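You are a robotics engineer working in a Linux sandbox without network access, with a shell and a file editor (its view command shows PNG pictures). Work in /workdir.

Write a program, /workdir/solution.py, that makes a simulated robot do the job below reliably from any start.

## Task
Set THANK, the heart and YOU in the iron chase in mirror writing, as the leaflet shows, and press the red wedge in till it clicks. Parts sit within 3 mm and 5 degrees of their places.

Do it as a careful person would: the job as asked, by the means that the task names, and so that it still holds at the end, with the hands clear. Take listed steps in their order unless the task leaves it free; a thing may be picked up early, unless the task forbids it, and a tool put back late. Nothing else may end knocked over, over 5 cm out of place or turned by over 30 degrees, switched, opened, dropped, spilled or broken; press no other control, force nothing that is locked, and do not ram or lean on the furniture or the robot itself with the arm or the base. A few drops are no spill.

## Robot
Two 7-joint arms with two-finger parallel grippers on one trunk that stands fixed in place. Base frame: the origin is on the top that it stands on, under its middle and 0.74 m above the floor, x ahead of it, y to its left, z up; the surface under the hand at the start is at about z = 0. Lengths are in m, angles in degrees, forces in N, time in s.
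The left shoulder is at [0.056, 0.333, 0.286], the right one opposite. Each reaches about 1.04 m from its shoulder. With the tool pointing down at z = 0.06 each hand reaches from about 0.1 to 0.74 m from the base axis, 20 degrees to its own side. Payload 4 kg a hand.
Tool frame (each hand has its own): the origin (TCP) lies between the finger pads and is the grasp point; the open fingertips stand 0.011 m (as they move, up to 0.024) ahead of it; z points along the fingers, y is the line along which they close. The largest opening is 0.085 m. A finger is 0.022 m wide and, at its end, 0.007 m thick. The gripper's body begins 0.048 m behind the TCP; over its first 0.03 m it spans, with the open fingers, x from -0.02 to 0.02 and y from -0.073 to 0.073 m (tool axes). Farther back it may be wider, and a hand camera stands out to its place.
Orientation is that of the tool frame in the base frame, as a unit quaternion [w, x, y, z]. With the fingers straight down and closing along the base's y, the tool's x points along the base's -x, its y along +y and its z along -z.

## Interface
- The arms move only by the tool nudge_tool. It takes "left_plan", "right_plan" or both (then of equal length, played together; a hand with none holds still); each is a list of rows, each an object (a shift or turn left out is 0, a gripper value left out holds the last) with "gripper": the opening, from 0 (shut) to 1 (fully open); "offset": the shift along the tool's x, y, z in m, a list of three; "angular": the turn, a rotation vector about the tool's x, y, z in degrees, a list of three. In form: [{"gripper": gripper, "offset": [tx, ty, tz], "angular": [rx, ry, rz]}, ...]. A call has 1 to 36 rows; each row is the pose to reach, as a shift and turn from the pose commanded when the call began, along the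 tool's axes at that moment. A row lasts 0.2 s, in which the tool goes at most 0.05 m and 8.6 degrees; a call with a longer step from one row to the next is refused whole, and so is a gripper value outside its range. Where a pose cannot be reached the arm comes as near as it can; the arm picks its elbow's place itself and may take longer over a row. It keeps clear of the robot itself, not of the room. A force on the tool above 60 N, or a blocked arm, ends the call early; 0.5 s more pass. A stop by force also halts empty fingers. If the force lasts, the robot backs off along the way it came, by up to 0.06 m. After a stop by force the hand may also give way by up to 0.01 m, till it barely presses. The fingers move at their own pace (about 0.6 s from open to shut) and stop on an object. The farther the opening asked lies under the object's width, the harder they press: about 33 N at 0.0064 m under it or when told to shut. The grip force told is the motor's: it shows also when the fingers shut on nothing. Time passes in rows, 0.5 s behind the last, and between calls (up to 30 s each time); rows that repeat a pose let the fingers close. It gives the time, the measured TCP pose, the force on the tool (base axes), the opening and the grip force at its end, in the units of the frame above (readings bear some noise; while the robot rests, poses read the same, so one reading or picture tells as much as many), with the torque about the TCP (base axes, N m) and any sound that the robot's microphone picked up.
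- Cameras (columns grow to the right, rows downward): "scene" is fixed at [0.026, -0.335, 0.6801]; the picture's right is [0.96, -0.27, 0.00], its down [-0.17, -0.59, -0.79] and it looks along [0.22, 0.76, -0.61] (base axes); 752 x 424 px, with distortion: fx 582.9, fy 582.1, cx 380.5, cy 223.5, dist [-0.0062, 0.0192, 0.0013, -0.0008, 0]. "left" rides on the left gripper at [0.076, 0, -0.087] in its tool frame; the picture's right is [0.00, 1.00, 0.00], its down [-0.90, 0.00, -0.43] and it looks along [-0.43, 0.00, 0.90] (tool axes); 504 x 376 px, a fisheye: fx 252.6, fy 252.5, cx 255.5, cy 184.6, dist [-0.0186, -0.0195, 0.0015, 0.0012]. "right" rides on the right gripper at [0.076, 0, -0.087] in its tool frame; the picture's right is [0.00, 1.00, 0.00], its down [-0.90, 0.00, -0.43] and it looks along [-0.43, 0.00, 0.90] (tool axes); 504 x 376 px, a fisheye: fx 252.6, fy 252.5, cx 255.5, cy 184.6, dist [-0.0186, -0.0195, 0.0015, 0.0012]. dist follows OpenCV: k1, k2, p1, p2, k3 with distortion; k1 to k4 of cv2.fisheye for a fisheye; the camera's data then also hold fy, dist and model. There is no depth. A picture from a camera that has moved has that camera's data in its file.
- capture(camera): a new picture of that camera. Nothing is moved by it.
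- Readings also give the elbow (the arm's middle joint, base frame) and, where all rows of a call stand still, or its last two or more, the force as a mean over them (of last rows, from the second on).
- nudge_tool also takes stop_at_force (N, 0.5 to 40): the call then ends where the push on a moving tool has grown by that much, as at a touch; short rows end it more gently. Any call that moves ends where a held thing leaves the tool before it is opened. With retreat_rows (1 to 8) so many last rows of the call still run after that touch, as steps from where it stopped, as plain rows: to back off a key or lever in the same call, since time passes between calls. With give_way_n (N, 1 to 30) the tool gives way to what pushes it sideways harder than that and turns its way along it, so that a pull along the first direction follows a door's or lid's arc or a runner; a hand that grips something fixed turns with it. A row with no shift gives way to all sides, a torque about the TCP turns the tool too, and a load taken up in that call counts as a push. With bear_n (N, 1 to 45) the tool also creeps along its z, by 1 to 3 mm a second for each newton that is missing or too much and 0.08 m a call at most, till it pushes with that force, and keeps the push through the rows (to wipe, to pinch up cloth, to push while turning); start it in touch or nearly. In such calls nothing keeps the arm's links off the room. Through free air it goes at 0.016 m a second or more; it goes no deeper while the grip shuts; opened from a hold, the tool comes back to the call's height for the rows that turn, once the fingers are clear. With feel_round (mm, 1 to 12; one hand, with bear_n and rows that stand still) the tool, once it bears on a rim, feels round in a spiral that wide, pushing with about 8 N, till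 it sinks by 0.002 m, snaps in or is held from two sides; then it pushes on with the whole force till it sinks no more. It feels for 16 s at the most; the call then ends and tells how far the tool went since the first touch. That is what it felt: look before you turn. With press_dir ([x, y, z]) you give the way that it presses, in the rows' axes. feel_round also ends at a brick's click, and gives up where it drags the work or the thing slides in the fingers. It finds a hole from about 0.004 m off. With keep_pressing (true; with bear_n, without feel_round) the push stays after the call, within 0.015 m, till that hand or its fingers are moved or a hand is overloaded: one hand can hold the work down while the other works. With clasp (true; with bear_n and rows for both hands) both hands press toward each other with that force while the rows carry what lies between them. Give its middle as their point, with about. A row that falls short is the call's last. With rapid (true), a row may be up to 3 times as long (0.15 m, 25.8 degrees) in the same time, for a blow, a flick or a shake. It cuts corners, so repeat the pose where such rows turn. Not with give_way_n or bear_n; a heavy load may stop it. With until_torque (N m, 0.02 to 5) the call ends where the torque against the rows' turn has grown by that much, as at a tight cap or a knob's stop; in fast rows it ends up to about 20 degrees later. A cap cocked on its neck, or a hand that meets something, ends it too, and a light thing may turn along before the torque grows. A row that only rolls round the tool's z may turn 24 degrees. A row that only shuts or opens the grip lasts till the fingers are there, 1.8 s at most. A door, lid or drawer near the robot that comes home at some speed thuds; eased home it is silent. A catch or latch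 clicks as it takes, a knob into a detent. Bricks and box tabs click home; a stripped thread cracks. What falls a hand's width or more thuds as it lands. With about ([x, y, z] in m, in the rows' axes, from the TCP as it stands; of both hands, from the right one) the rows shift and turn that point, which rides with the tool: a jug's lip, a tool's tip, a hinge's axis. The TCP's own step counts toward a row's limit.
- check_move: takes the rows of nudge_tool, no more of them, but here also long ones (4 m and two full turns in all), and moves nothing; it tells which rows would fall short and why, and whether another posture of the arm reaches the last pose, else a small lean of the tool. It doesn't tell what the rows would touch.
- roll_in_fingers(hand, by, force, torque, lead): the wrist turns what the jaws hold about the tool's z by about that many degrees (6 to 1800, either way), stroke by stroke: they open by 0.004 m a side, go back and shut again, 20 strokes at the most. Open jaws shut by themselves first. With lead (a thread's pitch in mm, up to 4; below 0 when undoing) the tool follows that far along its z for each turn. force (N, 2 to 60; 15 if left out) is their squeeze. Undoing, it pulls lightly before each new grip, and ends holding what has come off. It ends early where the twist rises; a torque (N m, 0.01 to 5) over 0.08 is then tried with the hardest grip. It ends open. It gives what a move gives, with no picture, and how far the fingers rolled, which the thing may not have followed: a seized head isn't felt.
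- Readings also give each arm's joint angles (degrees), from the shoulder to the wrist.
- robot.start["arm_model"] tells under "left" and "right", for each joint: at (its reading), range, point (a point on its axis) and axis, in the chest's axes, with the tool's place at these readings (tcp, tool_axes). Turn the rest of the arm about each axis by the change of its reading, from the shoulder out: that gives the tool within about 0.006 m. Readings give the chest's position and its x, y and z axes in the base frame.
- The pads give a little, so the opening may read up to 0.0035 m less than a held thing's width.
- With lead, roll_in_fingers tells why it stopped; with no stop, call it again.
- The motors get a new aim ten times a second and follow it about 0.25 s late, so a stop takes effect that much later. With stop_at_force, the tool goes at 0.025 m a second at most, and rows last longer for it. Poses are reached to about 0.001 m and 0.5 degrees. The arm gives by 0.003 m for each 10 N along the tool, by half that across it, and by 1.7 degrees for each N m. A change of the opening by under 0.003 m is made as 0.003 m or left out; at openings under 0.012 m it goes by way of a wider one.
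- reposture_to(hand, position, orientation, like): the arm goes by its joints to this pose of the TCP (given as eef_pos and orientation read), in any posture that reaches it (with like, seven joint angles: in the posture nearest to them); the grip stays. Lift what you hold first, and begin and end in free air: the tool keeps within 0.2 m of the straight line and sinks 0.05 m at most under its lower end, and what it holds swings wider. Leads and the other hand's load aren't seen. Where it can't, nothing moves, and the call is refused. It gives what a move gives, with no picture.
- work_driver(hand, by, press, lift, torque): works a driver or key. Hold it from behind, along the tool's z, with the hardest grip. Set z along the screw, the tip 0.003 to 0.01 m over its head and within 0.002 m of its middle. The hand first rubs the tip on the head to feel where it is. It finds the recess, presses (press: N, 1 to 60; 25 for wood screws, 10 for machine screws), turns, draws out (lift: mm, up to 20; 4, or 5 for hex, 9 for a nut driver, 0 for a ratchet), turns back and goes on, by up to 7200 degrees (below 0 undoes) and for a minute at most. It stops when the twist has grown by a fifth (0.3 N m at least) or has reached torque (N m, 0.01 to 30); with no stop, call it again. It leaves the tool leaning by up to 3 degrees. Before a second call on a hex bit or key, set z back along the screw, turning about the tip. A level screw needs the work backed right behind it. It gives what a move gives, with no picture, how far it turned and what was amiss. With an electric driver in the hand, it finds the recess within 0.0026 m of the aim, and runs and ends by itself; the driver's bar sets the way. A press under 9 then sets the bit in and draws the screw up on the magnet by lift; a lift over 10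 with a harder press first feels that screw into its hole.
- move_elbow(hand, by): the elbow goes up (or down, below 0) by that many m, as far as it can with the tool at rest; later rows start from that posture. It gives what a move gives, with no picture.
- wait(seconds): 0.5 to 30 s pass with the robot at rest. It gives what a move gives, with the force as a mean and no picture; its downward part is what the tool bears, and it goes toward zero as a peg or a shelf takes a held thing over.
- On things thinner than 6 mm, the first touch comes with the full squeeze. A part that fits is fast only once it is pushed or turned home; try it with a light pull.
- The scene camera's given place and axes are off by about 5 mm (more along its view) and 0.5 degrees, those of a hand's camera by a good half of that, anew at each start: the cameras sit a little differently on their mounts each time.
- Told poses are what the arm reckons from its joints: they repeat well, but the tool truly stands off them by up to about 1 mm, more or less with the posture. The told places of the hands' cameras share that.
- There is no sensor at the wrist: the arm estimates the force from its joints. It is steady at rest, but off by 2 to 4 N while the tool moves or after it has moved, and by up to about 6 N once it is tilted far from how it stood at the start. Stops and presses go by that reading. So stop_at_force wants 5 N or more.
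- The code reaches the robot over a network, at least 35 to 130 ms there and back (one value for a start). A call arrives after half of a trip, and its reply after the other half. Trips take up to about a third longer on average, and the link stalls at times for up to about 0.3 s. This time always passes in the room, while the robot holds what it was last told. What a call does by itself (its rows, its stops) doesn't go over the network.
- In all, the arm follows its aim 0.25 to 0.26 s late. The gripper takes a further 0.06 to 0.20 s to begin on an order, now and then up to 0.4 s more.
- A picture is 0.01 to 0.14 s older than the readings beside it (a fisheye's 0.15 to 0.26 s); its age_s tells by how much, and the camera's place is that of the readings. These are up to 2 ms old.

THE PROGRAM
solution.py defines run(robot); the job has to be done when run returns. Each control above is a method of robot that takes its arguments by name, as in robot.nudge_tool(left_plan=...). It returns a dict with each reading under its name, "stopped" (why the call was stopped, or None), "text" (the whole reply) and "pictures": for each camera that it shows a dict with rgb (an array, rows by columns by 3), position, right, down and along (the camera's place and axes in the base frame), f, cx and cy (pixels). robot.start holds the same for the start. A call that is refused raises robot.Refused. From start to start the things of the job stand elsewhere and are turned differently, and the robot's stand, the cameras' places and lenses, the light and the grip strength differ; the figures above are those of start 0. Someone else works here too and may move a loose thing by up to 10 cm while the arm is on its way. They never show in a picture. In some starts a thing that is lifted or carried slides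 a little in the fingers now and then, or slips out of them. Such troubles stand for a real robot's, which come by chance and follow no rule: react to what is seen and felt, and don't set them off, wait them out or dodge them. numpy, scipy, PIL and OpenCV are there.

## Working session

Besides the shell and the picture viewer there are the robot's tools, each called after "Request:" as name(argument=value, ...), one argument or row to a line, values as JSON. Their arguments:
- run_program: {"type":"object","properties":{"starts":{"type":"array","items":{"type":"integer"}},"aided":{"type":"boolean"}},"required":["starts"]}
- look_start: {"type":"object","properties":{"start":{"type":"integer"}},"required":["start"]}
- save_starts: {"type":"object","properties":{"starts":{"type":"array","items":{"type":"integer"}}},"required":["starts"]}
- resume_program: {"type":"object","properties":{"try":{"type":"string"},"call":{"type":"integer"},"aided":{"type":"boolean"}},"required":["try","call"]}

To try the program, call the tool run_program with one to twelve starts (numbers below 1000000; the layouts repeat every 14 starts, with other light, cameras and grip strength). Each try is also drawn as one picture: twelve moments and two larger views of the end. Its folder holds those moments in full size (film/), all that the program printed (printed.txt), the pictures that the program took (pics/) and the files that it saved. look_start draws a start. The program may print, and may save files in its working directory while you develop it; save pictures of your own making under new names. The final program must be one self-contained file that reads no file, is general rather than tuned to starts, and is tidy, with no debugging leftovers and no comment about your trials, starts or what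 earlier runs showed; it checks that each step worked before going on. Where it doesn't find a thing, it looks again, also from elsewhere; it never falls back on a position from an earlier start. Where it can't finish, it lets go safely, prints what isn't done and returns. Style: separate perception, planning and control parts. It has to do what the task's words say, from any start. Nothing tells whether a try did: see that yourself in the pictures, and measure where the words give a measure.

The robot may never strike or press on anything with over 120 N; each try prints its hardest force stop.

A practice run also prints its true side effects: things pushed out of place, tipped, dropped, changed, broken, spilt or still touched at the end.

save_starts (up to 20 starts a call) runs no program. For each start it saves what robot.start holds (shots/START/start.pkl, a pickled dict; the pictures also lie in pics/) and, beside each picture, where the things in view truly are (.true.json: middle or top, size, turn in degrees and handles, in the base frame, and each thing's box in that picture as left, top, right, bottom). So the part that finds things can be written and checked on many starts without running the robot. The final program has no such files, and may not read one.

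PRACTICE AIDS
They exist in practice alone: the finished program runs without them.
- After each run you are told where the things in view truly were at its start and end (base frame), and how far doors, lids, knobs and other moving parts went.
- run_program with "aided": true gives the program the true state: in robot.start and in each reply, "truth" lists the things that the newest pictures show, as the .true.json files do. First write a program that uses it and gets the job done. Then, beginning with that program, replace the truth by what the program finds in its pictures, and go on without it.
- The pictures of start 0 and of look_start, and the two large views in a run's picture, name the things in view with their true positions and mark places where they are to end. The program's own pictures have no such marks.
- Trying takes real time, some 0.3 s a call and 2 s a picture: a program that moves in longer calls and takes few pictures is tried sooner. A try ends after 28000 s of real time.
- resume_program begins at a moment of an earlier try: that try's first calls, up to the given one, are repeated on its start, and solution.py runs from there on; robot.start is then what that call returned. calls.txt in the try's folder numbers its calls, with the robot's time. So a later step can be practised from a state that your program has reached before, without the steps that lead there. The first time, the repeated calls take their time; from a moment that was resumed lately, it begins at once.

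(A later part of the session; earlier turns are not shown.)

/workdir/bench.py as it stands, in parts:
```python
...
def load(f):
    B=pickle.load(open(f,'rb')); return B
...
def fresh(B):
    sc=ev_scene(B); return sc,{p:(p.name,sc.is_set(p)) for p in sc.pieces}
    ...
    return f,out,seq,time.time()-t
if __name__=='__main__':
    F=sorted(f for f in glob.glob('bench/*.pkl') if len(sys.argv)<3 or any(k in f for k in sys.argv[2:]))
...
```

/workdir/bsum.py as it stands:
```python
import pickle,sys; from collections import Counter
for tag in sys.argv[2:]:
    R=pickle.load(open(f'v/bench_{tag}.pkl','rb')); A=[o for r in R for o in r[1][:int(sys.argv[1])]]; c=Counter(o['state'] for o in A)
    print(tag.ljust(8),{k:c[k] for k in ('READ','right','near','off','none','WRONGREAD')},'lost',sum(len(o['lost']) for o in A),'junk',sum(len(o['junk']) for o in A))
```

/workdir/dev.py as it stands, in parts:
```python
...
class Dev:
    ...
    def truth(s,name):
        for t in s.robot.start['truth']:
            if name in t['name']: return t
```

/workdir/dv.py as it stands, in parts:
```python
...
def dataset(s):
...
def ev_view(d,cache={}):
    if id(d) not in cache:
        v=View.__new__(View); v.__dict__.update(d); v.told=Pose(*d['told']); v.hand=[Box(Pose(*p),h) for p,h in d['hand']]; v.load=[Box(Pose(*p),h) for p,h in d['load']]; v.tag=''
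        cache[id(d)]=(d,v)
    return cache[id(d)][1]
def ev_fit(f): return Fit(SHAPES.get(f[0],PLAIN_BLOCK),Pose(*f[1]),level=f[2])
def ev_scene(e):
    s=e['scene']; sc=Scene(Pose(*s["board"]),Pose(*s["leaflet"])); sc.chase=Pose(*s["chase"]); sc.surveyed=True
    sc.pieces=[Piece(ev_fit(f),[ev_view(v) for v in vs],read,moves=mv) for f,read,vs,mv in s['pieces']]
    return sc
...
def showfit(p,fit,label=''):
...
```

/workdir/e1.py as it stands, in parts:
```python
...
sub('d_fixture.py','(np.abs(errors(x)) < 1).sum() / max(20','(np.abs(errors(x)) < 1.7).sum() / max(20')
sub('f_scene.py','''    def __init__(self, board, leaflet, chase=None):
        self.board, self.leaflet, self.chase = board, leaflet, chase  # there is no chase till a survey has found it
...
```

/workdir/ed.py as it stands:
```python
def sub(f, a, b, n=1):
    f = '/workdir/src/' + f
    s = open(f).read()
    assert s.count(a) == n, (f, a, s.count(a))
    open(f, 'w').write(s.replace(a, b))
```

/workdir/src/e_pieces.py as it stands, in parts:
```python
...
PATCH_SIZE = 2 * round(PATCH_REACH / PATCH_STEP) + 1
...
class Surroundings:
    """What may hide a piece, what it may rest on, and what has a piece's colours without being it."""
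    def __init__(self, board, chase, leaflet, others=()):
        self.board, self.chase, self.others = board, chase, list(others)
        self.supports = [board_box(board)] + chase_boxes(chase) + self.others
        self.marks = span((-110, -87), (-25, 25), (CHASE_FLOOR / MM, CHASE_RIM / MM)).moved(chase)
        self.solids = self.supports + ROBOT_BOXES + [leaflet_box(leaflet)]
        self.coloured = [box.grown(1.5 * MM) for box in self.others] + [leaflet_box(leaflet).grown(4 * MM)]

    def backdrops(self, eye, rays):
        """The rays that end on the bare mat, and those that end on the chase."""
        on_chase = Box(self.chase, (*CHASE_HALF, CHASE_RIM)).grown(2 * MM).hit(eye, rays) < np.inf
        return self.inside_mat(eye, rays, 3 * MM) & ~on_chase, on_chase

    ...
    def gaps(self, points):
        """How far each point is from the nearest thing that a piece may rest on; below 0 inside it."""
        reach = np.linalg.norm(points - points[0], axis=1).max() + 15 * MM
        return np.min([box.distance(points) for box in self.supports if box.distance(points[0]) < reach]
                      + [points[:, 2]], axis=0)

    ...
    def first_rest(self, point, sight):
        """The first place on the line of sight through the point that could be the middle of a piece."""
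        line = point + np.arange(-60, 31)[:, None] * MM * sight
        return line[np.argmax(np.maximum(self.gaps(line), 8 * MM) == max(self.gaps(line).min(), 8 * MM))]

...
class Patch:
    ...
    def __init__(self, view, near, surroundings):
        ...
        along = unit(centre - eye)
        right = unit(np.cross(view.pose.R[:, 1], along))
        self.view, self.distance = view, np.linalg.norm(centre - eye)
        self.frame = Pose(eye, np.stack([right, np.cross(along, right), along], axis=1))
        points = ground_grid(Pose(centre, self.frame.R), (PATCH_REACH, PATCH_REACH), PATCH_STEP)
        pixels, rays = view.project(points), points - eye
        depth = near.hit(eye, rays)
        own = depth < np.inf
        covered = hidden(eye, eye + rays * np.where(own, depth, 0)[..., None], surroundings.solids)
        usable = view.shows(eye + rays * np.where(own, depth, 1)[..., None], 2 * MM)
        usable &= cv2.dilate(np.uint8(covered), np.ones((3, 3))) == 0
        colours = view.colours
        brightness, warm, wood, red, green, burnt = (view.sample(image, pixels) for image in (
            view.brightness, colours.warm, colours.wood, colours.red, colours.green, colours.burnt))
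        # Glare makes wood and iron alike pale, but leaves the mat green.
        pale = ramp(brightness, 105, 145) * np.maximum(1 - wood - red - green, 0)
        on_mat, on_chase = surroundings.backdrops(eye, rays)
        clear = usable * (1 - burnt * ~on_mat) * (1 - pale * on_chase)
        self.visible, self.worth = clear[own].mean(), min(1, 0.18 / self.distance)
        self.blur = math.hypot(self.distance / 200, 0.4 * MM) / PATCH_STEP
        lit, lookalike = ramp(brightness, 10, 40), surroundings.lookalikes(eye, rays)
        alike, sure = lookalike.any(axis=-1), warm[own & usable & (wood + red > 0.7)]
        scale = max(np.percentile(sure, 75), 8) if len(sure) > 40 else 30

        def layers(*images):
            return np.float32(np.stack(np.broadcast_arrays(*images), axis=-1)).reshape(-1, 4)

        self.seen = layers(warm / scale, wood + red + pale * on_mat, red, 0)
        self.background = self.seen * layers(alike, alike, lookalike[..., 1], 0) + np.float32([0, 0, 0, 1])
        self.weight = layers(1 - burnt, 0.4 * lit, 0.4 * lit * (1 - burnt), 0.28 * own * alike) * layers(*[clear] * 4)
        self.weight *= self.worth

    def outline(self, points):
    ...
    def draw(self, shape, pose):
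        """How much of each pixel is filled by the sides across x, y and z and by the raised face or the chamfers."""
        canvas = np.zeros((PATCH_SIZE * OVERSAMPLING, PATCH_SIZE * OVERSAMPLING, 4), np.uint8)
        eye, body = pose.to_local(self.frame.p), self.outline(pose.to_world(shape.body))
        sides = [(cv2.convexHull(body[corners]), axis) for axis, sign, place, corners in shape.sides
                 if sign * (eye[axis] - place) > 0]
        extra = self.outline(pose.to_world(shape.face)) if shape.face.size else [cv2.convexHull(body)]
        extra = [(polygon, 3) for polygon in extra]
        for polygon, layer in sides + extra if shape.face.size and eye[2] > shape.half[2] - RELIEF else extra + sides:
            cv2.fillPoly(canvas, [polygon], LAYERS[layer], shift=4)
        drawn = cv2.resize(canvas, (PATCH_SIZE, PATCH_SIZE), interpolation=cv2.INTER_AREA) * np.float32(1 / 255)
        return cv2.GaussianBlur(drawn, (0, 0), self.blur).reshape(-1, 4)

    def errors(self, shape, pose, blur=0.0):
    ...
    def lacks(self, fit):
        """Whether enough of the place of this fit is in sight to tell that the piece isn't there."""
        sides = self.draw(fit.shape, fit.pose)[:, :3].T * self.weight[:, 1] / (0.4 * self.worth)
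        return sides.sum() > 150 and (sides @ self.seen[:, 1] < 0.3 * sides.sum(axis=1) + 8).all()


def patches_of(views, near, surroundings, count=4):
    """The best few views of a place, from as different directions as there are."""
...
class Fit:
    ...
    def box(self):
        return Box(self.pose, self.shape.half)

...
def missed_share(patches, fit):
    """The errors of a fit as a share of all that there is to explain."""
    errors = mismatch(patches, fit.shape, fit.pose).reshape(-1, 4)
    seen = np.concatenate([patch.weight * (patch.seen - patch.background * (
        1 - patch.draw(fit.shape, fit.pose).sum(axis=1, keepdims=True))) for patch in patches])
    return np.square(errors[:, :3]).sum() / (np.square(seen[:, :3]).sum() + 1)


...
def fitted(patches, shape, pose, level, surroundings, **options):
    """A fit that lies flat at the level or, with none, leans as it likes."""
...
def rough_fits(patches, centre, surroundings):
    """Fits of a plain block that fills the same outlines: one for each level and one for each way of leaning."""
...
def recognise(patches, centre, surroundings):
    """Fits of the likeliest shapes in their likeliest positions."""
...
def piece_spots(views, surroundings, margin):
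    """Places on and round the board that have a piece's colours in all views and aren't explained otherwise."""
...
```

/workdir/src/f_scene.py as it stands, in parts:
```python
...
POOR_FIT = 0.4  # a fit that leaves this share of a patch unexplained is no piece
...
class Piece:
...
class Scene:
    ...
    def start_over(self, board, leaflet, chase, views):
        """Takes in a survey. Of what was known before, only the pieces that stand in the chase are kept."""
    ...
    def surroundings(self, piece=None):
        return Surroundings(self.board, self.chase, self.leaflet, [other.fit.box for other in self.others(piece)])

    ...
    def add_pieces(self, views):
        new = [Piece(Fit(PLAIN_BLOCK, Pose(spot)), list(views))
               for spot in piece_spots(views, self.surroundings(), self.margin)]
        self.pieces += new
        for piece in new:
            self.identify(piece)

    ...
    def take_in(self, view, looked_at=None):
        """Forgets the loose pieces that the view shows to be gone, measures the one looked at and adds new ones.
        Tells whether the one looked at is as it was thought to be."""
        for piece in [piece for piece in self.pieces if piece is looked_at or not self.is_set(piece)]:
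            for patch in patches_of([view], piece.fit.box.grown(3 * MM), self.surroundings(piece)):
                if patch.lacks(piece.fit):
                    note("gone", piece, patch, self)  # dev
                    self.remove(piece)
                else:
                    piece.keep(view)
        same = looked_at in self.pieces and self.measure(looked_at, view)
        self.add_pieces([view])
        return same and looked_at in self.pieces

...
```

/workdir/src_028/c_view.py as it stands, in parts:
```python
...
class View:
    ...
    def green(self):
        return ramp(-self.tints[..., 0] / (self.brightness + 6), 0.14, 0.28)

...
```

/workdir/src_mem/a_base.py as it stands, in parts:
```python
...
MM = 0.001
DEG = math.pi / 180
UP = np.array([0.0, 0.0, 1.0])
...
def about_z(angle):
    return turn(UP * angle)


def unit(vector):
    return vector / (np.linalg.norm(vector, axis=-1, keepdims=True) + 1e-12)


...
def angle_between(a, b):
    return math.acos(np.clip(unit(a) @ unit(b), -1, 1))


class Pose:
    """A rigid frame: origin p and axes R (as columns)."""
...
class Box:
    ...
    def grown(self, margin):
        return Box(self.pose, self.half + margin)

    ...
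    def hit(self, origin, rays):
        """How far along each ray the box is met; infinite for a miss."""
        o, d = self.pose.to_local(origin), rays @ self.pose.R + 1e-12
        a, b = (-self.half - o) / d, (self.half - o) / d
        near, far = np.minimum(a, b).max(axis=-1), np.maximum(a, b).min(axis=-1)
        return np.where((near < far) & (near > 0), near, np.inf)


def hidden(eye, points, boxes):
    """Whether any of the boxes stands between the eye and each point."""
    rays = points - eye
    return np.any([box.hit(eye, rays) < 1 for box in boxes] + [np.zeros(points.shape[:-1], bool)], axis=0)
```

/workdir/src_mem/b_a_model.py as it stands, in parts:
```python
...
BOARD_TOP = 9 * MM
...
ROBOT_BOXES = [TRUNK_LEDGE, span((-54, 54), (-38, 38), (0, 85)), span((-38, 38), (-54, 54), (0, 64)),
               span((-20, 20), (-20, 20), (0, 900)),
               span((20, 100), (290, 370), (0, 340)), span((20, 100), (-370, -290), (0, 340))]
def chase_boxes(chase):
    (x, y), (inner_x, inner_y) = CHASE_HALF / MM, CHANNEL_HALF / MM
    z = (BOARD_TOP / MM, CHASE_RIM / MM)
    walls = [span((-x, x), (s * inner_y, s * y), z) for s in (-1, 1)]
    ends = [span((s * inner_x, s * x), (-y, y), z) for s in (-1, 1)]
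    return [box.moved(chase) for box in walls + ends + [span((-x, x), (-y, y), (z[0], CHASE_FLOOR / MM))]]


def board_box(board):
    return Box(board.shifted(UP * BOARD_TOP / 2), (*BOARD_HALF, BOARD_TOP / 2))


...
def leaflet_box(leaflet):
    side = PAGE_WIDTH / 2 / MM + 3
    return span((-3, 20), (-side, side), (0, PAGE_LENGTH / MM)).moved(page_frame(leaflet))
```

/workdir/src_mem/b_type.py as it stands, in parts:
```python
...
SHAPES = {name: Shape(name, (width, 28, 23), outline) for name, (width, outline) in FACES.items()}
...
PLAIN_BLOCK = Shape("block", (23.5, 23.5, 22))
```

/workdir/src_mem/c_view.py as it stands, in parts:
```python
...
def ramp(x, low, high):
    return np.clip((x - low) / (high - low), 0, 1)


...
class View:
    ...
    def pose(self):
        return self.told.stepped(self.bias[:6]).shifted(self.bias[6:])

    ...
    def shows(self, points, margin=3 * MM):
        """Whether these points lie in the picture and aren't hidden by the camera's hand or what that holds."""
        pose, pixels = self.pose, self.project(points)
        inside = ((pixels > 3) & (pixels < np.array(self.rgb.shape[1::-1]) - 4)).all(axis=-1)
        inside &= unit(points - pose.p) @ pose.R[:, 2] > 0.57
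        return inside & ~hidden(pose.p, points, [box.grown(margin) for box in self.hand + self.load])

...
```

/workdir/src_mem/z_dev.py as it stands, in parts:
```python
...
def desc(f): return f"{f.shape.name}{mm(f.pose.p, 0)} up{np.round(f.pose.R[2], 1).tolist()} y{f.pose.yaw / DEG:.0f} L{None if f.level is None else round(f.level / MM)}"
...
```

View /workdir/v/g.png

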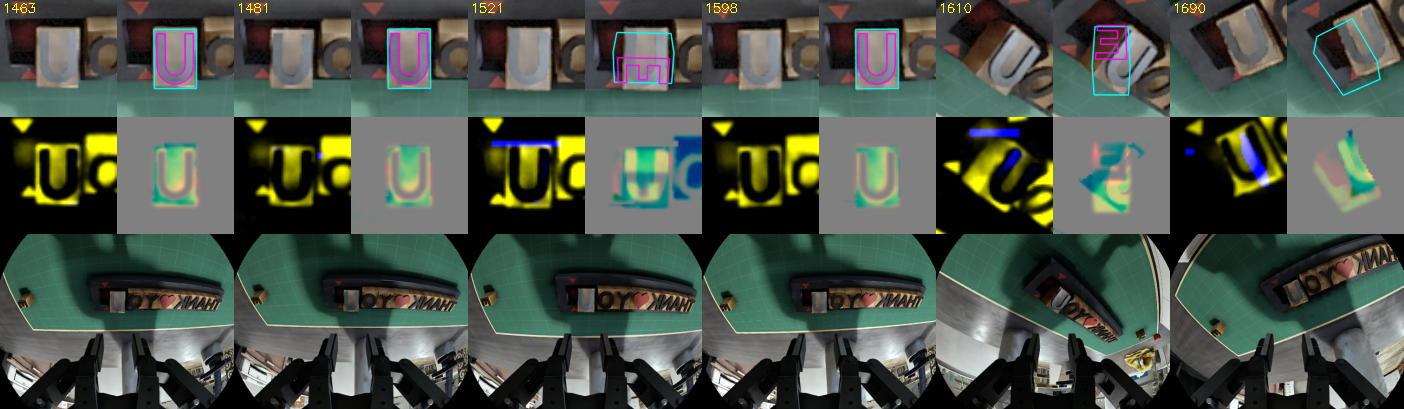

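```bash
cd /workdir; export OMP_NUM_THREADS=1 OPENBLAS_NUM_THREADS=1; python3 - <<'EOF'
from ed import sub
sub('e_pieces.py','''        on_mat, on_chase = surroundings.backdrops(eye, rays)
''','''        sheen = cv2.morphologyEx(ramp(warm, 5, 10) * np.maximum(1 - wood - red, 0), cv2.MORPH_OPEN, np.ones((3, 3)))
        on_mat, on_chase = surroundings.backdrops(eye, rays)
''')
sub('e_pieces.py','''        # Glare makes wood and iron alike pale, but leaves the mat green.
''','''        # Glare makes wood and iron alike pale, but leaves the mat green. A mere sheen leaves wood some warmth.
''')
sub('e_pieces.py','''        self.weight = layers(1 - burnt, 0.4 * lit, 0.4 * lit * (1 - burnt), 0.28 * own * alike) * layers(*[clear] * 4)
        self.weight *= self.worth
''','''        self.weight = layers(1 - burnt, 0.4 * lit * (1 - sheen), 0.4 * lit * (1 - burnt), 0.28 * own * alike)
        self.weight *= layers(*[clear * self.worth] * 4)
''')
sub('f_scene.py','''        new = [Piece(Fit(PLAIN_BLOCK, Pose(spot)), list(views))
               for spot in piece_spots(views, self.surroundings(), self.margin)]
''','''        surroundings = self.surroundings()
        spots = piece_spots(views, surroundings, self.margin)
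        if len(views) == 1:  # one view tells only the line on which a piece is
            spots = [surroundings.first_rest(spot, unit(spot - views[0].pose.p)) for spot in spots]
        new = [Piece(Fit(PLAIN_BLOCK, Pose(spot)), list(views)) for spot in spots]
''')
sub('e_pieces.py','''np.arange(-60, 31)[:, None]''','''np.arange(-70, 31)[:, None]''')
EOF
cat > b4.py <<'EOF'
from bench import *
def one(e):
    sc=ev_scene(e); p=sc.pieces[e['index']]; v=ev_view(e['views'][0]); P=patches_of([v],p.fit.box.grown(3*MM),sc.surroundings(p))[0]
    sides=P.draw(p.fit.shape,p.fit.pose)[:,:3].T*P.weight[:,1]/(0.4*P.worth); was=desc(p.fit); l=P.lacks(p.fit); m=missed_share([P],p.fit)
    same=sc.take_in(v,p) if not l and p.read else None
    return f"{e['run']} {e['t']:.0f} {was} {sides.sum(axis=1).round()} {(sides@P.seen[:,1]).round()} lacks {l} miss {m:.2f} same {same} {desc(p.fit) if same is not None else ''}"
if __name__=='__main__':
    with Pool(2) as p: print('\n'.join(p.map(one,pickle.load(open('v/gone.pkl','rb')))))
EOF
python3 b4.py; time NV=4 NS=0 timeout 500 python3 bench.py v4 | cut -c1-40 | paste - - ; python3 bsum.py 4 base v3 v4
```

```text
14 708 K[278.0, 46.0, 20.0] up[-0.0, -0.0, 1.0] y-30 L9 [236.   0. 293.] [0. 0. 0.] lacks True miss 57.03 same None 
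17 283 K[262.0, 231.0, 26.0] up[0.0, 0.0, 1.0] y129 L14 [246.   0. 150.] [0. 0. 1.] lacks True miss 1.86 same None 
17 298 E[252.0, 182.0, 37.0] up[0.0, 0.0, 1.0] y-35 L25 [ 97.   0. 262.] [ 1.  0. 69.] lacks True miss 0.97 same None 
17 364 E[248.0, 230.0, 26.0] up[0.0, 0.0, 1.0] y-146 L14 [195.   0. 180.] [15.  0. 18.] lacks True miss 1.54 same None 
17 384 A[247.0, 248.0, 26.0] up[0.0, 0.0, 1.0] y54 L14 [163.   0. 263.] [0. 0. 0.] lacks True miss 7.36 same None 
17 435 T[262.0, 249.0, 26.0] up[0.0, 0.0, 1.0] y-58 L14 [125.   0. 235.] [0. 0. 0.] lacks True miss 1.23 same None 
17 498 T[262.0, 249.0, 26.0] up[0.0, 0.0, 1.0] y-59 L14 [108.   0. 206.] [0. 0. 0.] lacks True miss 1.23 same None 
20 376 H[244.0, 104.0, 20.0] up[0.0, -0.0, 1.0] y-90 L9 [273.   0. 295.] [0. 0. 0.] lacks True miss 82.34 same None 
20 1464 U[253.0, 381.0, 32.0] up[0.0, -0.6, 0.8] y-91 LNone [  0.   0. 197.] [ 0.  0. 23.] lacks True miss 0.27 same None 
20 1482 U[253.0, 381.0, 32.0] up[-0.0, -0.6, 0.8] y-90 LNone [  0.   0. 196.] [ 0.  0. 20.] lacks True miss 0.27 same None 
20 1522 E[250.0, 382.0, 26.0] up[0.0, 0.0, 1.0] y-2 L14 [129.   0. 125.] [2. 0. 8.] lacks True miss 0.97 same None 
20 1599 U[253.0, 381.0, 32.0] up[0.0, -0.6, 0.8] y-92 LNone [  0.   0. 179.] [ 0.  0. 16.] lacks True miss 0.27 same None 
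20 1611 E[247.0, 381.0, 28.0] up[0.0, -1.0, 0.0] y-45 L14 [  0. 216.  54.] [ 0. 16. 16.] lacks True miss 0.74 same None 
20 1691 E[251.0, 395.0, 34.0] up[-1.0, 0.0, 0.0] y0 L25 [270.  47.  31.] [53.  5.  8.] lacks True miss 0.86 same None 
20 1765 A[249.0, 379.0, 26.0] up[0.0, 0.0, 1.0] y7 L14 [141.   0. 182.] [ 7.  0. 16.] lacks True miss 0.97 same None 
20 1782 K[247.0, 381.0, 26.0] up[0.0, 0.0, 1.0] y-3 L14 [137.   0. 131.] [ 2.  0. 12.] lacks True miss 0.82 same None 
20 1832 U[249.0, 378.0, 24.0] up[1.0, 0.0, 0.0] y0 L14 [245.   0.  84.] [18.  0.  8.] lacks True miss 0.91 same None 
20 1863 E[244.0, 395.0, 39.0] up[0.0, 1.0, 0.0] y-10 L25 [111. 159. 131.] [21.  0. 34.] lacks True miss 1.01 same None 
20 1869 E[250.0, 402.0, 26.0] up[0.0, 0.0, 1.0] y28 L14 [44. 78. 32.] [ 5.  1. 11.] lacks True miss 0.94 same None 
20 1885 K[248.0, 375.0, 26.0] up[0.0, 0.0, 1.0] y-7 L14 [115.   0. 124.] [20.  0. 14.] lacks True miss 0.68 same None 
20 1899 K[250.0, 372.0, 26.0] up[0.0, 0.0, 1.0] y21 L14 [135.   0. 147.] [24.  0. 34.] lacks True miss 0.87 same None 
20 1954 Y[253.0, 376.0, 26.0] up[0.0, 0.0, 1.0] y-135 L14 [ 49.   7. 209.] [3. 2. 4.] lacks True miss 1.13 same None 
23 129 heart[351.0, 167.0, 20.0] up[0.0, 0.0, 1.0] y-71 L9 [  0.  60. 416.] [0. 0. 0.] lacks True miss 10.22 same None 
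23 330 E[259.0, 202.0, 56.0] up[0.6, 0.5, 0.7] y-173 LNone [102.  53. 208.] [ 5.  0. 49.] lacks True miss 1.00 same None 
23 357 heart[242.0, 214.0, 40.0] up[0.5, 0.5, -0.7] y-117 LNone [ 32.  73. 603.] [  1.   0. 162.] lacks True miss 1.00 same None 
027_14_A       R r                      	027_14_H       n o r o                  
027_14_K       R o n                    	027_14_N       o r - R                  
027_14_T       o n R W                  	027_14_U       r n o n                  
027_14_heart   n n o o                  	027_17_H       - - R o                  
027_17_T       r o r                    	027_20_A       o n o r                  
027_20_H       o n o o                  	027_20_K       n n n r                  
027_20_N       n R o                    	027_20_U       o o R n                  
027_20_Y       n r R R                  	027_21_A       r r r                    
027_21_H       n o o o                  	027_21_K       n n n                    
027_21_N       R R R n                  	027_21_O       n o - R                  
027_21_U       n n n r                  	027_21_Y       R r                      
027_21_wedge   r r r r                  	027_23_H       R o n o                  
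027_23_K       n n o n                  	027_23_N       n R r                    
027_23_O       r r o R                  	027_23_T       R R?j                    
027_23_Y       R n                      	027_23_wedge   r r -j                   
027_26_A       W r                      	027_26_K       n n n o                  
027_26_O       n n R R                  	027_26_T       r o                      
{'READ': 22, 'right': 25, 'near': 35, 'o	{} lost 0 junk 0
base     {'READ': 14, 'right': 20, 'near': 32, 'off': 40, 'none': 8, 'WRONGREAD': 3} lost 2 junk 2
v3       {'READ': 18, 'right': 28, 'near': 42, 'off': 14, 'none': 12, 'WRONGREAD': 3} lost 1 junk 2
v4       {'READ': 22, 'right': 25, 'near': 35, 'off': 28, 'none': 5, 'WRONGREAD': 2} lost 0 junk 2
real	2m40.035s
user	5m10.367s
sys	0m0.587s
```

```bash
cd /workdir; export OMP_NUM_THREADS=1 OPENBLAS_NUM_THREADS=1; python3 - <<'EOF'
from ed import sub
sub('f_scene.py','''                if patch.lacks(piece.fit):''','''                if patch.lacks(piece.fit) and missed_share([patch], piece.fit) > POOR_FIT:''')
EOF
sed -i 's/l=P.lacks(p.fit); m=missed_share(\[P\],p.fit)/m=missed_share([P],p.fit); l=P.lacks(p.fit) and m>POOR_FIT/' b4.py; python3 b4.py | grep -E "U\[253"; cp src/e_pieces.py /tmp/e_sheen.py; sed -i 's/ \* (1 - sheen)//' src/e_pieces.py; python3 b4.py | grep -E "U\[253"; cp /tmp/e_sheen.py src/e_pieces.py;  time N1=0 timeout 520 python3 bench.py s4 | cut -c1-15,59-
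```

```text
20 1464 U[253.0, 381.0, 32.0] up[0.0, -0.6, 0.8] y-91 LNone [  0.   0. 197.] [ 0.  0. 23.] lacks False miss 0.27 same True U[253.0, 382.0, 31.0] up[-0.1, -0.5, 0.8] y-95 LNone
20 1482 U[253.0, 381.0, 32.0] up[-0.0, -0.6, 0.8] y-90 LNone [  0.   0. 196.] [ 0.  0. 20.] lacks False miss 0.27 same True U[253.0, 381.0, 32.0] up[0.0, -0.6, 0.8] y-92 LNone
20 1599 U[253.0, 381.0, 32.0] up[0.0, -0.6, 0.8] y-92 LNone [  0.   0. 179.] [ 0.  0. 16.] lacks False miss 0.27 same True U[254.0, 382.0, 32.0] up[-0.0, -0.5, 0.8] y-93 LNone
20 1464 U[253.0, 381.0, 32.0] up[0.0, -0.6, 0.8] y-91 LNone [  0.   0. 367.] [ 0.  0. 40.] lacks False miss 0.37 same False U[253.0, 379.0, 32.0] up[0.2, -0.6, 0.8] y-83 LNone
20 1482 U[253.0, 381.0, 32.0] up[-0.0, -0.6, 0.8] y-90 LNone [  0.   0. 357.] [ 0.  0. 46.] lacks False miss 0.40 same True U[253.0, 381.0, 32.0] up[0.0, -0.6, 0.8] y-90 LNone
20 1599 U[253.0, 381.0, 32.0] up[0.0, -0.6, 0.8] y-92 LNone [  0.   0. 351.] [ 0.  0. 34.] lacks True miss 0.43 same None 
027_14_A         | R R                        6s
027_14_H         | n n n R R                  23s
027_14_K         | R R R                      7s
027_14_N         | o R R R R                  16s
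027_14_T         | o n n R R                  31s
027_14_U         | r r r r r r r              18s
027_14_heart     | n r r r                    31s
027_17_H         | - - R R R R R              14s
027_17_T         | r R R                      5s
027_20_A         | o r r r r r                51s
027_20_H         | o r r r r                  33s
027_20_K         | n r r r                    8s
027_20_N         | n R R                      13s
027_20_U         | o n r r r R R              59s
027_20_Y         | n r r r                    10s
027_21_A         | r r r                      8s
027_21_H         | n n r r r r                61s
027_21_K         | n n n                      15s
027_21_N         | R R R R                    11s
027_21_O         | n r R R R                  22s
027_21_U         | n n n r r r                17s
027_21_Y         | R R                        6s
027_21_wedge     | r r R R                    9s
027_23_H         | R R R R R R R              21s
027_23_K         | n n r r r r r              66s
027_23_N         | n R R                      18s
027_23_O         | r r r r r                  14s
027_23_T         | R R?j                      4s
027_23_Y         | R R                        6s
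027_23_wedge     | r r r                      6s
027_26_A         | W R                        8s
027_26_K         | n n n n                    21s
027_26_O         | n R R R                    7s
027_26_T         | r r                        11s
{} lost 0 junk 
{'READ': 52, 'n 'WRONGREAD': 1} lost 0 junk 1
real	5m29.042s
user	10m38.728s
sys	0m1.343s
```

```bash
cd /workdir; export OMP_NUM_THREADS=1 OPENBLAS_NUM_THREADS=1; time timeout 575 python3 bench2.py s4
```

```text
14 RRRRRRRRRrRR | RnRoR | nRnRno 54s
15 RRnnRRnRRRRR | RRnnR | rRorRRW 48s
16 RRRRRRRrRRRR | RnrrRrR | rnRorno 40s
17 RrRRRRRRRRRR | RoRrRR | rrnro 39s
18 RnR-oRR-RRRr | RnRRrR 20s
19 RRRRRRRRnrRR | oRRRj | RRRRoR 28s
20 RRRnnRRRRrRR | RrR | rRnnrro 45s
21 RRrnRRnrRrRR | RnrRRR | nrR 28s
22 RnRrnRRrRrRR | nnRR | rRRrn 39s
23 RnRrRRRRRrRR | RRRRrR | nnrRo 34s
24 RRRrRRrRrrRR | RRRnrR | rnRRo 33s
25 RRRrRRRRRRRR | RRnnrR | orR 36s
26 RRnRRRRRRRRR | rnrrR | nRrRno 31s
27 RRRRRRRRRRRR | rRRoR | nRroo 33s
{'R': 133, 'r': 19, 'n': 13, '-': 2, 'o': 1} junk 0
{'R': 66, 'n': 28, 'o': 17, 'r': 32, 'W': 1} junk 1
real	5m46.785s
user	11m2.855s
sys	0m0.706s
```

```bash
cd /workdir; export OMP_NUM_THREADS=1 OPENBLAS_NUM_THREADS=1; cat > b5.py <<'EOF'
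from bench2 import *
A,B=(dict(pickle.load(open(f'v/bench2_{t}.pkl','rb'))) for t in sys.argv[1:3]); rank='RrnoW-'
def one(a):
    s,i,ks=a; V,b,c,l=dataset(s); T=truth(s); SV=[v for v in V[3:] if v.tag[0]=='S']; vs=SV if i==0 else [SV[1::5][i-1]]
    sc=Scene(b,l); sc.start_over(b,l,c,vs); out=[]
    for k,x,y in ks:
        cc=np.array(T[k]['centre']); p=min(sc.pieces,key=lambda p:np.linalg.norm(p.fit.pose.p-cc)); v=min([v for v in vs if v.shows(cc[None],-3*MM)[0]] or vs,key=lambda v:np.linalg.norm(v.pose.p-cc))
        out.append(f"{s} {i} {k} {x}>{y} true{mm(cc,0)} t{T[k]['tilt']} y{T[k]['yaw']} | {desc(p.fit)} dist {np.linalg.norm(v.pose.p-cc):.2f} slope {angle_between(v.pose.p-cc,UP)/DEG:.0f} {[desc(g)[:22]+desc(g)[-5:]+f' {g.doubt:.0f}' for g in p.guesses[:2]]}")
    return '\n'.join(out)
J=[]
for s in A:
    for i,((a,_),(b,_)) in enumerate(zip(A[s],B[s])):
        ks=[(k,a[k],b.get(k,'-')) for k in a if a[k]!=b.get(k,'-') and b.get(k,'-') in 'oW-']
        if ks: J.append((s,i,ks))
if __name__=='__main__':
    with Pool(2) as p: print('\n'.join(p.map(one,J,1)))
EOF
python3 b5.py base s4
```

```text
14 1 wedge n>o true[142.0, 136.0, 15.0] t21 y114.0 | wedge[133.0, 139.0, 10.0] up[0.0, 0.0, 1.0] y110 L0 dist 0.32 slope 51 ['wedge[133.0, 139.0, 1010 L0 12', 'wedge[133.0, 139.0, 1070 L0 12']
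14 2 E R>o true[261.0, 555.0, 21.0] t0 y-2.0 | T[253.0, 555.0, 19.0] up[1.0, 0.0, 0.0] y0 L9 dist 0.22 slope 36 ['T[253.0, 555.0, 19.0] y0 L9 36', 'T[253.0, 555.0, 19.0] y0 L9 36']
15 2 heart n>o true[333.0, 284.0, 21.0] t0 y132.0 | T[321.0, 292.0, 19.0] up[-1.0, 0.0, 0.0] y0 L9 dist 0.27 slope 40 ['T[321.0, 292.0, 19.0] y0 L9 19', 'S[321.0, 292.0, 18.0] y0 L9 19']
16 2 heart r>o true[329.0, 372.0, 21.0] t0 y-153.0 | H[321.0, 374.0, 20.0] up[0.0, 0.0, -1.0] y37 L9 dist 0.32 slope 56 ['H[321.0, 374.0, 20.0] 37 L9 3', 'H[321.0, 374.0, 20.0] 43 L9 3']
16 2 E R>o true[261.0, 555.0, 21.0] t0 y-2.0 | T[253.0, 556.0, 19.0] up[1.0, 0.0, 0.0] y0 L9 dist 0.22 slope 36 ['T[253.0, 556.0, 19.0] y0 L9 38', 'T[253.0, 556.0, 19.0] y0 L9 38']
17 1 H n>o true[127.0, 147.0, 14.0] t90 y-106.0 | E[132.0, 147.0, 14.0] up[0.9, 0.4, 0.0] y162 LNone dist 0.34 slope 52 ['E[132.0, 147.0, 14.0] LNone 4', 'E[131.0, 144.0, 14.0] LNone 4']
18 0 K r>o true[299.0, 597.0, 21.0] t0 y-1.0 | E[301.0, 584.0, 18.0] up[-1.0, 0.0, 0.0] y0 L9 dist 0.32 slope 52 ['E[301.0, 584.0, 18.0] y0 L9 26', 'E[301.0, 584.0, 18.0] y0 L9 26']
19 1 U o>- true[130.0, 197.0, 10.0] t90 y102.0 | U[151.0, 189.0, 22.0] up[1.0, -0.1, 0.2] y-59 LNone dist 0.35 slope 54 ['U[151.0, 189.0, 22.0] LNone 9', 'heart[152.0, 188.0, 25LNone 9']
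20 2 E R>o true[261.0, 555.0, 21.0] t0 y-2.0 | E[252.0, 555.0, 18.0] up[1.0, 0.0, 0.0] y0 L9 dist 0.21 slope 34 ['E[252.0, 555.0, 18.0] y0 L9 39', 'E[252.0, 555.0, 18.0] y0 L9 39']
23 2 E R>o true[261.0, 555.0, 21.0] t0 y-2.0 | E[252.0, 555.0, 18.0] up[1.0, 0.0, 0.0] y0 L9 dist 0.23 slope 36 ['E[252.0, 555.0, 18.0] y0 L9 37', 'E[252.0, 555.0, 18.0] y0 L9 37']
26 2 E R>o true[261.0, 555.0, 21.0] t0 y-2.0 | E[253.0, 556.0, 18.0] up[1.0, 0.0, 0.0] y0 L9 dist 0.23 slope 35 ['E[253.0, 556.0, 18.0] y0 L9 36', 'E[253.0, 556.0, 18.0] y0 L9 36']
27 2 U n>o true[194.0, 266.0, 21.0] t0 y-106.0 | S[194.0, 261.0, 18.0] up[-1.0, 0.0, 0.0] y0 L9 dist 0.34 slope 58 ['S[194.0, 261.0, 18.0] y0 L9 7', 'S[194.0, 261.0, 18.0] y0 L9 7']
```

```bash
cd /workdir; export OMP_NUM_THREADS=1 OPENBLAS_NUM_THREADS=1; cat > b6.py <<'EOF'
from bench2 import *
ims=[]
for s in (14,20):
    V,b,c,l=dataset(s); T=truth(s); SV=[v for v in V[3:] if v.tag[0]=='S']; v=SV[6]; cc=np.array(T['E']['centre'])
    sur=Surroundings(b,c,l); spot=min(piece_spots([v],sur,0.12),key=lambda s:np.linalg.norm(s-cc)); up=sur.first_rest(spot,unit(spot-v.pose.p)); print(mm(spot),mm(up),mm(v.pose.p))
    P=patches_of([v],Box(Pose(up),PLAIN_BLOCK.half+5*MM),sur); R=rough_fits(P,up,sur); print([(desc(r),round(r.cost)) for r in R])
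    F=sorted(recognise(P,up,sur),key=lambda f:f.doubt); print([(desc(r),round(r.cost)) for r in F[:3]])
    t=fitted(P,SHAPES['E'],Pose(cc,about_z(-2*DEG)),BOARD_TOP,sur); print('true',t.cost)
    ims+=[showfit(P[0],f) for f in (R[0],F[0],t)]
cv2.imwrite('v/g.png',np.hstack(ims))
EOF
python3 b6.py
```

```text
[261.5, 555.0, 17.0] [261.5, 555.0, 17.0] [130.8, 545.9, 203.3]
[('block[252.0, 556.0, 20.0] up[0.0, 0.0, 1.0] y82 L9', 48)]
[('T[253.0, 555.0, 19.0] up[1.0, 0.0, 0.0] y0 L9', 59), ('T[253.0, 555.0, 19.0] up[1.0, 0.0, 0.0] y0 L9', 59), ('K[252.0, 555.0, 20.0] up[-1.0, 0.0, 0.0] y0 L9', 59)]
true 29.65532804166091
[261.3, 557.4, 17.0] [261.3, 557.4, 17.0] [141.5, 547.7, 199.0]
[('block[252.0, 555.0, 20.0] up[0.0, 0.0, 1.0] y83 L9', 28)]
[('E[252.0, 555.0, 18.0] up[1.0, 0.0, 0.0] y0 L9', 39), ('E[252.0, 555.0, 18.0] up[1.0, 0.0, 0.0] y0 L9', 39), ('U[250.0, 555.0, 19.0] up[1.0, 0.0, 0.0] y0 L9', 39)]
true 5.344164818760944
```

View /workdir/v/g.png

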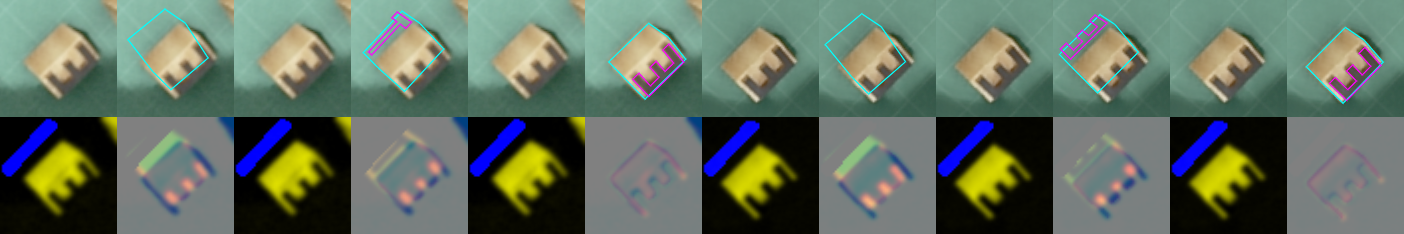

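```bash
cd /workdir; export OMP_NUM_THREADS=1 OPENBLAS_NUM_THREADS=1; python3 - <<'EOF'
from ed import sub
sub('e_pieces.py','''        return line[np.argmax(np.maximum(self.gaps(line), 8 * MM) == max(self.gaps(line).min(), 8 * MM))]''','''        return line[np.maximum(self.gaps(line), PLAIN_BLOCK.half[2]).argmin()]''')
EOF
(time NV=4 NS=0 python3 bench.py v5 >/dev/null; python3 bsum.py 4 base v3 v4 v5; python3 bench2.py s5) 2>&1
```

```text
real	2m49.160s
user	5m29.814s
sys	0m0.658s
base     {'READ': 14, 'right': 20, 'near': 32, 'off': 40, 'none': 8, 'WRONGREAD': 3} lost 2 junk 2
v3       {'READ': 18, 'right': 28, 'near': 42, 'off': 14, 'none': 12, 'WRONGREAD': 3} lost 1 junk 2
v4       {'READ': 22, 'right': 25, 'near': 35, 'off': 28, 'none': 5, 'WRONGREAD': 2} lost 0 junk 2
v5       {'READ': 12, 'right': 29, 'near': 33, 'off': 33, 'none': 6, 'WRONGREAD': 4} lost 0 junk 5
14 RRRRRRRRRrRR | RoRR | rWnRno 46s
15 RRnnRRnRRRRR | RRnRj | nRnnRRrW 46s
16 RRRRRRRrRRRR | RnrrRrR | rnRorno 38s
17 RrRRRRRRRRRR | RoRrRR | rrnro 29s
18 RnR-oRR-RRRr | RnRRrR 18s
19 RRRRRRRRnrRR | oRRRj | RRRRoR 26s
20 RRRnnRRRRrRR | RrR | rnnnrno 30s
21 RRrnRRnrRrRR | RnrnRR | nrR 32s
22 RnRrnRRrRrRR | noRR | rRRrn 39s
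23 RnRrRRRRRrRR | RRRRrR | nnrRo 31s
24 RRRrRRrRrrRR | rRRnrR | rnRRo 36s
25 RRRrRRRRRRRR | RRonrR | orR 31s
26 RRnRRRRRRRRR | rnrrR | nRrRno 24s
27 RRRRRRRRRRRR | rRRoR | nRroo 32s
{'R': 133, 'r': 19, 'n': 13, '-': 2, 'o': 1} junk 0
{'R': 62, 'o': 18, 'r': 32, 'W': 2, 'n': 29} junk 2
```

```bash
cd /workdir; export OMP_NUM_THREADS=1 OPENBLAS_NUM_THREADS=1; sed -i 's/self.gaps(line), PLAIN_BLOCK.half\[2\])/self.gaps(line), 5 * MM)/' src/e_pieces.py; NV=4 NS=0 python3 bench.py v6 >/dev/null; python3 bsum.py 4 base v3 v4 v5 v6; python3 bench2.py s6 | tail -2
```

```text
base     {'READ': 14, 'right': 20, 'near': 32, 'off': 40, 'none': 8, 'WRONGREAD': 3} lost 2 junk 2
v3       {'READ': 18, 'right': 28, 'near': 42, 'off': 14, 'none': 12, 'WRONGREAD': 3} lost 1 junk 2
v4       {'READ': 22, 'right': 25, 'near': 35, 'off': 28, 'none': 5, 'WRONGREAD': 2} lost 0 junk 2
v5       {'READ': 12, 'right': 29, 'near': 33, 'off': 33, 'none': 6, 'WRONGREAD': 4} lost 0 junk 5
v6       {'READ': 19, 'right': 26, 'near': 42, 'off': 24, 'none': 5, 'WRONGREAD': 1} lost 0 junk 1
{'R': 133, 'r': 19, 'n': 13, '-': 2, 'o': 1} junk 0
{'R': 57, 'o': 19, 'n': 31, 'W': 2, 'r': 29} junk 2
```

```bash
cd /workdir; export OMP_NUM_THREADS=1 OPENBLAS_NUM_THREADS=1; sed -i 's/self.gaps(line), 5 \* MM)/self.gaps(line), 8 * MM)/' src/e_pieces.py; rm -rf src_v4; cp -r src src_v4; python3 - <<'EOF'
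from ed import sub
sub('e_pieces.py','''        self.supports = [board_box(board)] + chase_boxes(chase) + self.others
''','''        self.fixture = [board_box(board)] + chase_boxes(chase)
        self.supports = self.fixture + self.others
''')
sub('e_pieces.py','''        self.solids = self.supports + ROBOT_BOXES + [leaflet_box(leaflet)]
''','''        self.screens = self.others + ROBOT_BOXES + [leaflet_box(leaflet)]  # what they hide is known only roughly
''')
sub('e_pieces.py','''        covered = hidden(eye, eye + rays * np.where(own, depth, 0)[..., None], surroundings.solids)
''','''        covered = hidden(eye, eye + rays * np.where(own, depth, 0)[..., None], surroundings.screens)
        reach = np.min([box.hit(eye, rays) for box in surroundings.fixture], axis=0).clip(0, 2)
        self.ray_ends = np.float32(eye + rays * reach[..., None]).reshape(-1, 3)  # on the board or the chase
''')
sub('e_pieces.py','''        self.visible, self.worth = clear[own].mean(), min(1, 0.18 / self.distance)
''','''        self.visible, self.worth = (clear * (depth < reach))[own].mean(), min(1, 0.18 / self.distance)
''')
sub('e_pieces.py','''        return cv2.GaussianBlur(drawn, (0, 0), self.blur).reshape(-1, 4)
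''','''        facing = np.abs(eye) > shape.half
        normals = (pose.R * np.sign(eye)).T[facing]
        in_front = np.float32(normals) @ self.ray_ends.T - np.float32(normals @ pose.p + shape.half[facing])[:, None]
        drawn *= 1 - ramp(in_front.max(axis=0, initial=0), 0, MM).reshape(PATCH_SIZE, -1, 1)
        return cv2.GaussianBlur(drawn, (0, 0), self.blur).reshape(-1, 4)
''')
EOF
NV=4 NS=0 python3 bench.py v7 >/dev/null; python3 bsum.py 4 base v4 v7; python3 bench2.py s7
```

```text
base     {'READ': 14, 'right': 20, 'near': 32, 'off': 40, 'none': 8, 'WRONGREAD': 3} lost 2 junk 2
v4       {'READ': 22, 'right': 25, 'near': 35, 'off': 28, 'none': 5, 'WRONGREAD': 2} lost 0 junk 2
v7       {'READ': 24, 'right': 29, 'near': 39, 'off': 17, 'none': 4, 'WRONGREAD': 4} lost 1 junk 1
14 RRRRRRRRRrRR | RnRnR | nWoRnR 54s
15 RRnrRRnRRRRR | RRonR | nRnrRRW 53s
16 RRRRRRRrRRRR | RnrrRnR | rnRorno 46s
17 RrRRRRRRRRRR | roRrRR | rrnrR 45s
18 RnR-oRR-RRRr | RnRRrR 17s
19 RRRRRRRRnrRR | oRRRj | RRRRnR 36s
20 RRRRnRRRRrRR | RrR | rnnnrro 33s
21 RRrnRRnrRrRR | RorRrR | nrR 43s
22 RnRrrRRrRrRR | rrRR | rRRrn 42s
23 RnRrRRRRRrRR | RRRRrR | nnrRR 33s
24 RRRrRRrRnrRR | RRRnrR | rnRRo 43s
25 RRRrRRRRRRRR | RRonrR | orR 47s
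26 RRnrRRRRRRRR | rrrRj | nRrRnR 39s
27 RRRRRRRRRRRR | rRRoR | nRnoR 38s
{'R': 133, 'r': 21, 'n': 11, '-': 2, 'o': 1} junk 0
{'R': 67, 'n': 28, 'W': 2, 'o': 13, 'r': 33} junk 2
```

```bash
cd /workdir; export OMP_NUM_THREADS=1 OPENBLAS_NUM_THREADS=1; sed -i 's/self.gaps(line), 8 \* MM)/self.gaps(line), 10.5 * MM)/' src/e_pieces.py; NV=4 NS=0 python3 bench.py v8 >/dev/null; python3 bsum.py 4 base v7 v8; sed -i 's/self.gaps(line), 10.5 \* MM)/self.gaps(line), 8 * MM)/' src/e_pieces.py; N1=0 python3 bench.py s7 | cut -c1-15,59-
```

```text
base     {'READ': 14, 'right': 20, 'near': 32, 'off': 40, 'none': 8, 'WRONGREAD': 3} lost 2 junk 2
v7       {'READ': 24, 'right': 29, 'near': 39, 'off': 17, 'none': 4, 'WRONGREAD': 4} lost 1 junk 1
v8       {'READ': 20, 'right': 31, 'near': 37, 'off': 23, 'none': 5, 'WRONGREAD': 1} lost 0 junk 3
027_14_A         | R R                        6s
027_14_H         | o n n R R                  24s
027_14_K         | R R R                      7s
027_14_N         | o R R R R                  20s
027_14_T         | R R R R R                  15s
027_14_U         | r r r r r r r              24s
027_14_heart     | o r r r                    28s
027_17_H         | - - R R R R R              13s
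027_17_T         | r r r                      8s
027_20_A         | o r r r r r                58s
027_20_H         | n r r r r                  40s
027_20_K         | n r r r                    7s
027_20_N         | W! R! R!                   7s
027_20_U         | o n r r r r R              55s
027_20_Y         | r r r r                    9s
027_21_A         | r r r                      6s
027_21_H         | n n r r r r                57s
027_21_K         | n n n                      16s
027_21_N         | R R R R                    15s
027_21_O         | n r R R R                  29s
027_21_U         | n n n r r r                26s
027_21_Y         | R R                        6s
027_21_wedge     | r r R R                    10s
027_23_H         | R R R R R R R              21s
027_23_K         | n n r r r r r              67s
027_23_N         | n R R                      11s
027_23_O         | r r r r r                  10s
027_23_T         | R R?j                      4s
027_23_Y         | R R                        4s
027_23_wedge     | r r r                      6s
027_26_A         | W R                        8s
027_26_K         | n n n n                    20s
027_26_O         | R R R R                    5s
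027_26_T         | r r                        8s
{} lost 0 junk 
{'READ': 53, 'o 'WRONGREAD': 2} lost 3 junk 1
```

```bash
cd /workdir; export OMP_NUM_THREADS=1 OPENBLAS_NUM_THREADS=1; cat > b7.py <<'EOF'
from bench import *
R=pickle.load(open(f'v/bench_{sys.argv[1]}.pkl','rb')); ims=[]
for f,out,seq in R:
    for i,o in enumerate(out):
        if o['state']!='WRONGREAD': continue
        B=load(f); v=ev_view(B['views'][i]); sc,before=fresh(B); rec=[]
        HOOK[0]=lambda k,*a: rec.append(a) if k=='identify' else None
        sc.take_in(v); p,fits,P,_,old=rec[0]; T=ev_fit(B['fit']); t=fitted(P,T.shape,T.pose,T.level,sc.surroundings(p))
        print(f,i,'true',desc(t),round(t.doubt,1)); [print('    ',desc(g),round(g.doubt,1)) for g in fits[:5]]
        print('    best right:',[(desc(g),round(g.doubt)) for g in fits if g.shape is T.shape][:2])
        ims.append(np.hstack([showfit(P[0],p.fit,f[10:-4]),showfit(P[0],t,'true')]))
while len(ims)%2: ims.append(ims[0]*0)
cv2.imwrite('v/g.png',np.vstack([np.hstack(ims[i:i+2]) for i in range(0,len(ims),2)]))
EOF
python3 b7.py v7
```

```text
bench/027_14_K.pkl 1 true K[251.0, 299.0, 32.0] up[0.0, -0.8, 0.6] y-104 LNone 34.2
     K[262.0, 296.0, 38.0] up[-0.0, -0.4, 0.9] y-103 LNone 78.1
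     K[256.0, 298.0, 47.0] up[0.0, -1.0, -0.0] y-109 L33 108.4
     K[248.0, 301.0, 39.0] up[0.0, -1.0, -0.0] y-112 L25 123.7
     S[273.0, 293.0, 47.0] up[0.0, 1.0, 0.0] y71 L33 112.3
     S[273.0, 293.0, 47.0] up[0.0, -1.0, 0.0] y-109 L33 112.3
    best right: [('K[262.0, 296.0, 38.0] up[-0.0, -0.4, 0.9] y-103 LNone', 78), ('K[256.0, 298.0, 47.0] up[0.0, -1.0, -0.0] y-109 L33', 108)]
bench/027_17_T.pkl 1 true T[204.0, 198.0, 23.0] up[0.0, 1.0, 0.0] y-104 L9 45.2
     T[200.0, 198.0, 23.0] up[0.0, -1.0, 0.0] y79 L9 67.5
     E[204.0, 198.0, 23.0] up[0.0, -1.0, 0.0] y-111 L9 77.4
     T[196.0, 199.0, 20.0] up[0.0, 0.0, 1.0] y-100 L9 102.0
     T[196.0, 199.0, 20.0] up[0.0, 0.0, 1.0] y-100 L9 102.0
     T[197.0, 198.0, 19.0] up[1.0, 0.0, 0.0] y0 L9 114.8
    best right: [('T[200.0, 198.0, 23.0] up[0.0, -1.0, 0.0] y79 L9', 68), ('T[196.0, 199.0, 20.0] up[0.0, 0.0, 1.0] y-100 L9', 102)]
bench/027_20_N.pkl 0 true N[261.0, 274.0, 31.0] up[0.0, -0.7, 0.8] y90 LNone 8.7
     H[261.0, 274.0, 31.0] up[-0.0, -0.7, 0.8] y92 LNone 29.1
     K[262.0, 274.0, 32.0] up[0.7, 0.7, 0.0] y-174 LNone 59.6
     K[262.0, 274.0, 32.0] up[-0.7, -0.7, 0.0] y6 LNone 59.6
     K[263.0, 272.0, 33.0] up[-0.0, -0.7, -0.7] y-86 LNone 60.5
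     K[262.0, 272.0, 33.0] up[-0.1, 0.8, -0.6] y-79 LNone 68.1
    best right: [('N[264.0, 271.0, 39.0] up[0.3, 0.8, -0.5] y114 LNone', 73), ('N[264.0, 271.0, 39.0] up[-0.3, -0.8, -0.5] y-66 LNone', 73)]
bench/027_26_A.pkl 0 true A[260.0, 249.0, 31.0] up[0.0, 0.6, 0.8] y-95 LNone 17.7
     A[262.0, 245.0, 42.0] up[0.1, 0.7, 0.7] y-97 LNone 24.7
     Y[262.0, 245.0, 44.0] up[-0.1, -0.7, 0.7] y85 LNone 34.4
     Y[262.0, 245.0, 44.0] up[-0.1, -0.7, 0.7] y85 LNone 34.4
     A[263.0, 245.0, 41.0] up[-0.0, -0.9, -0.5] y95 LNone 62.8
     A[263.0, 245.0, 41.0] up[0.0, 0.9, -0.5] y-85 LNone 62.8
    best right: [('A[262.0, 245.0, 42.0] up[0.1, 0.7, 0.7] y-97 LNone', 25), ('A[263.0, 245.0, 41.0] up[-0.0, -0.9, -0.5] y95 LNone', 63)]
```

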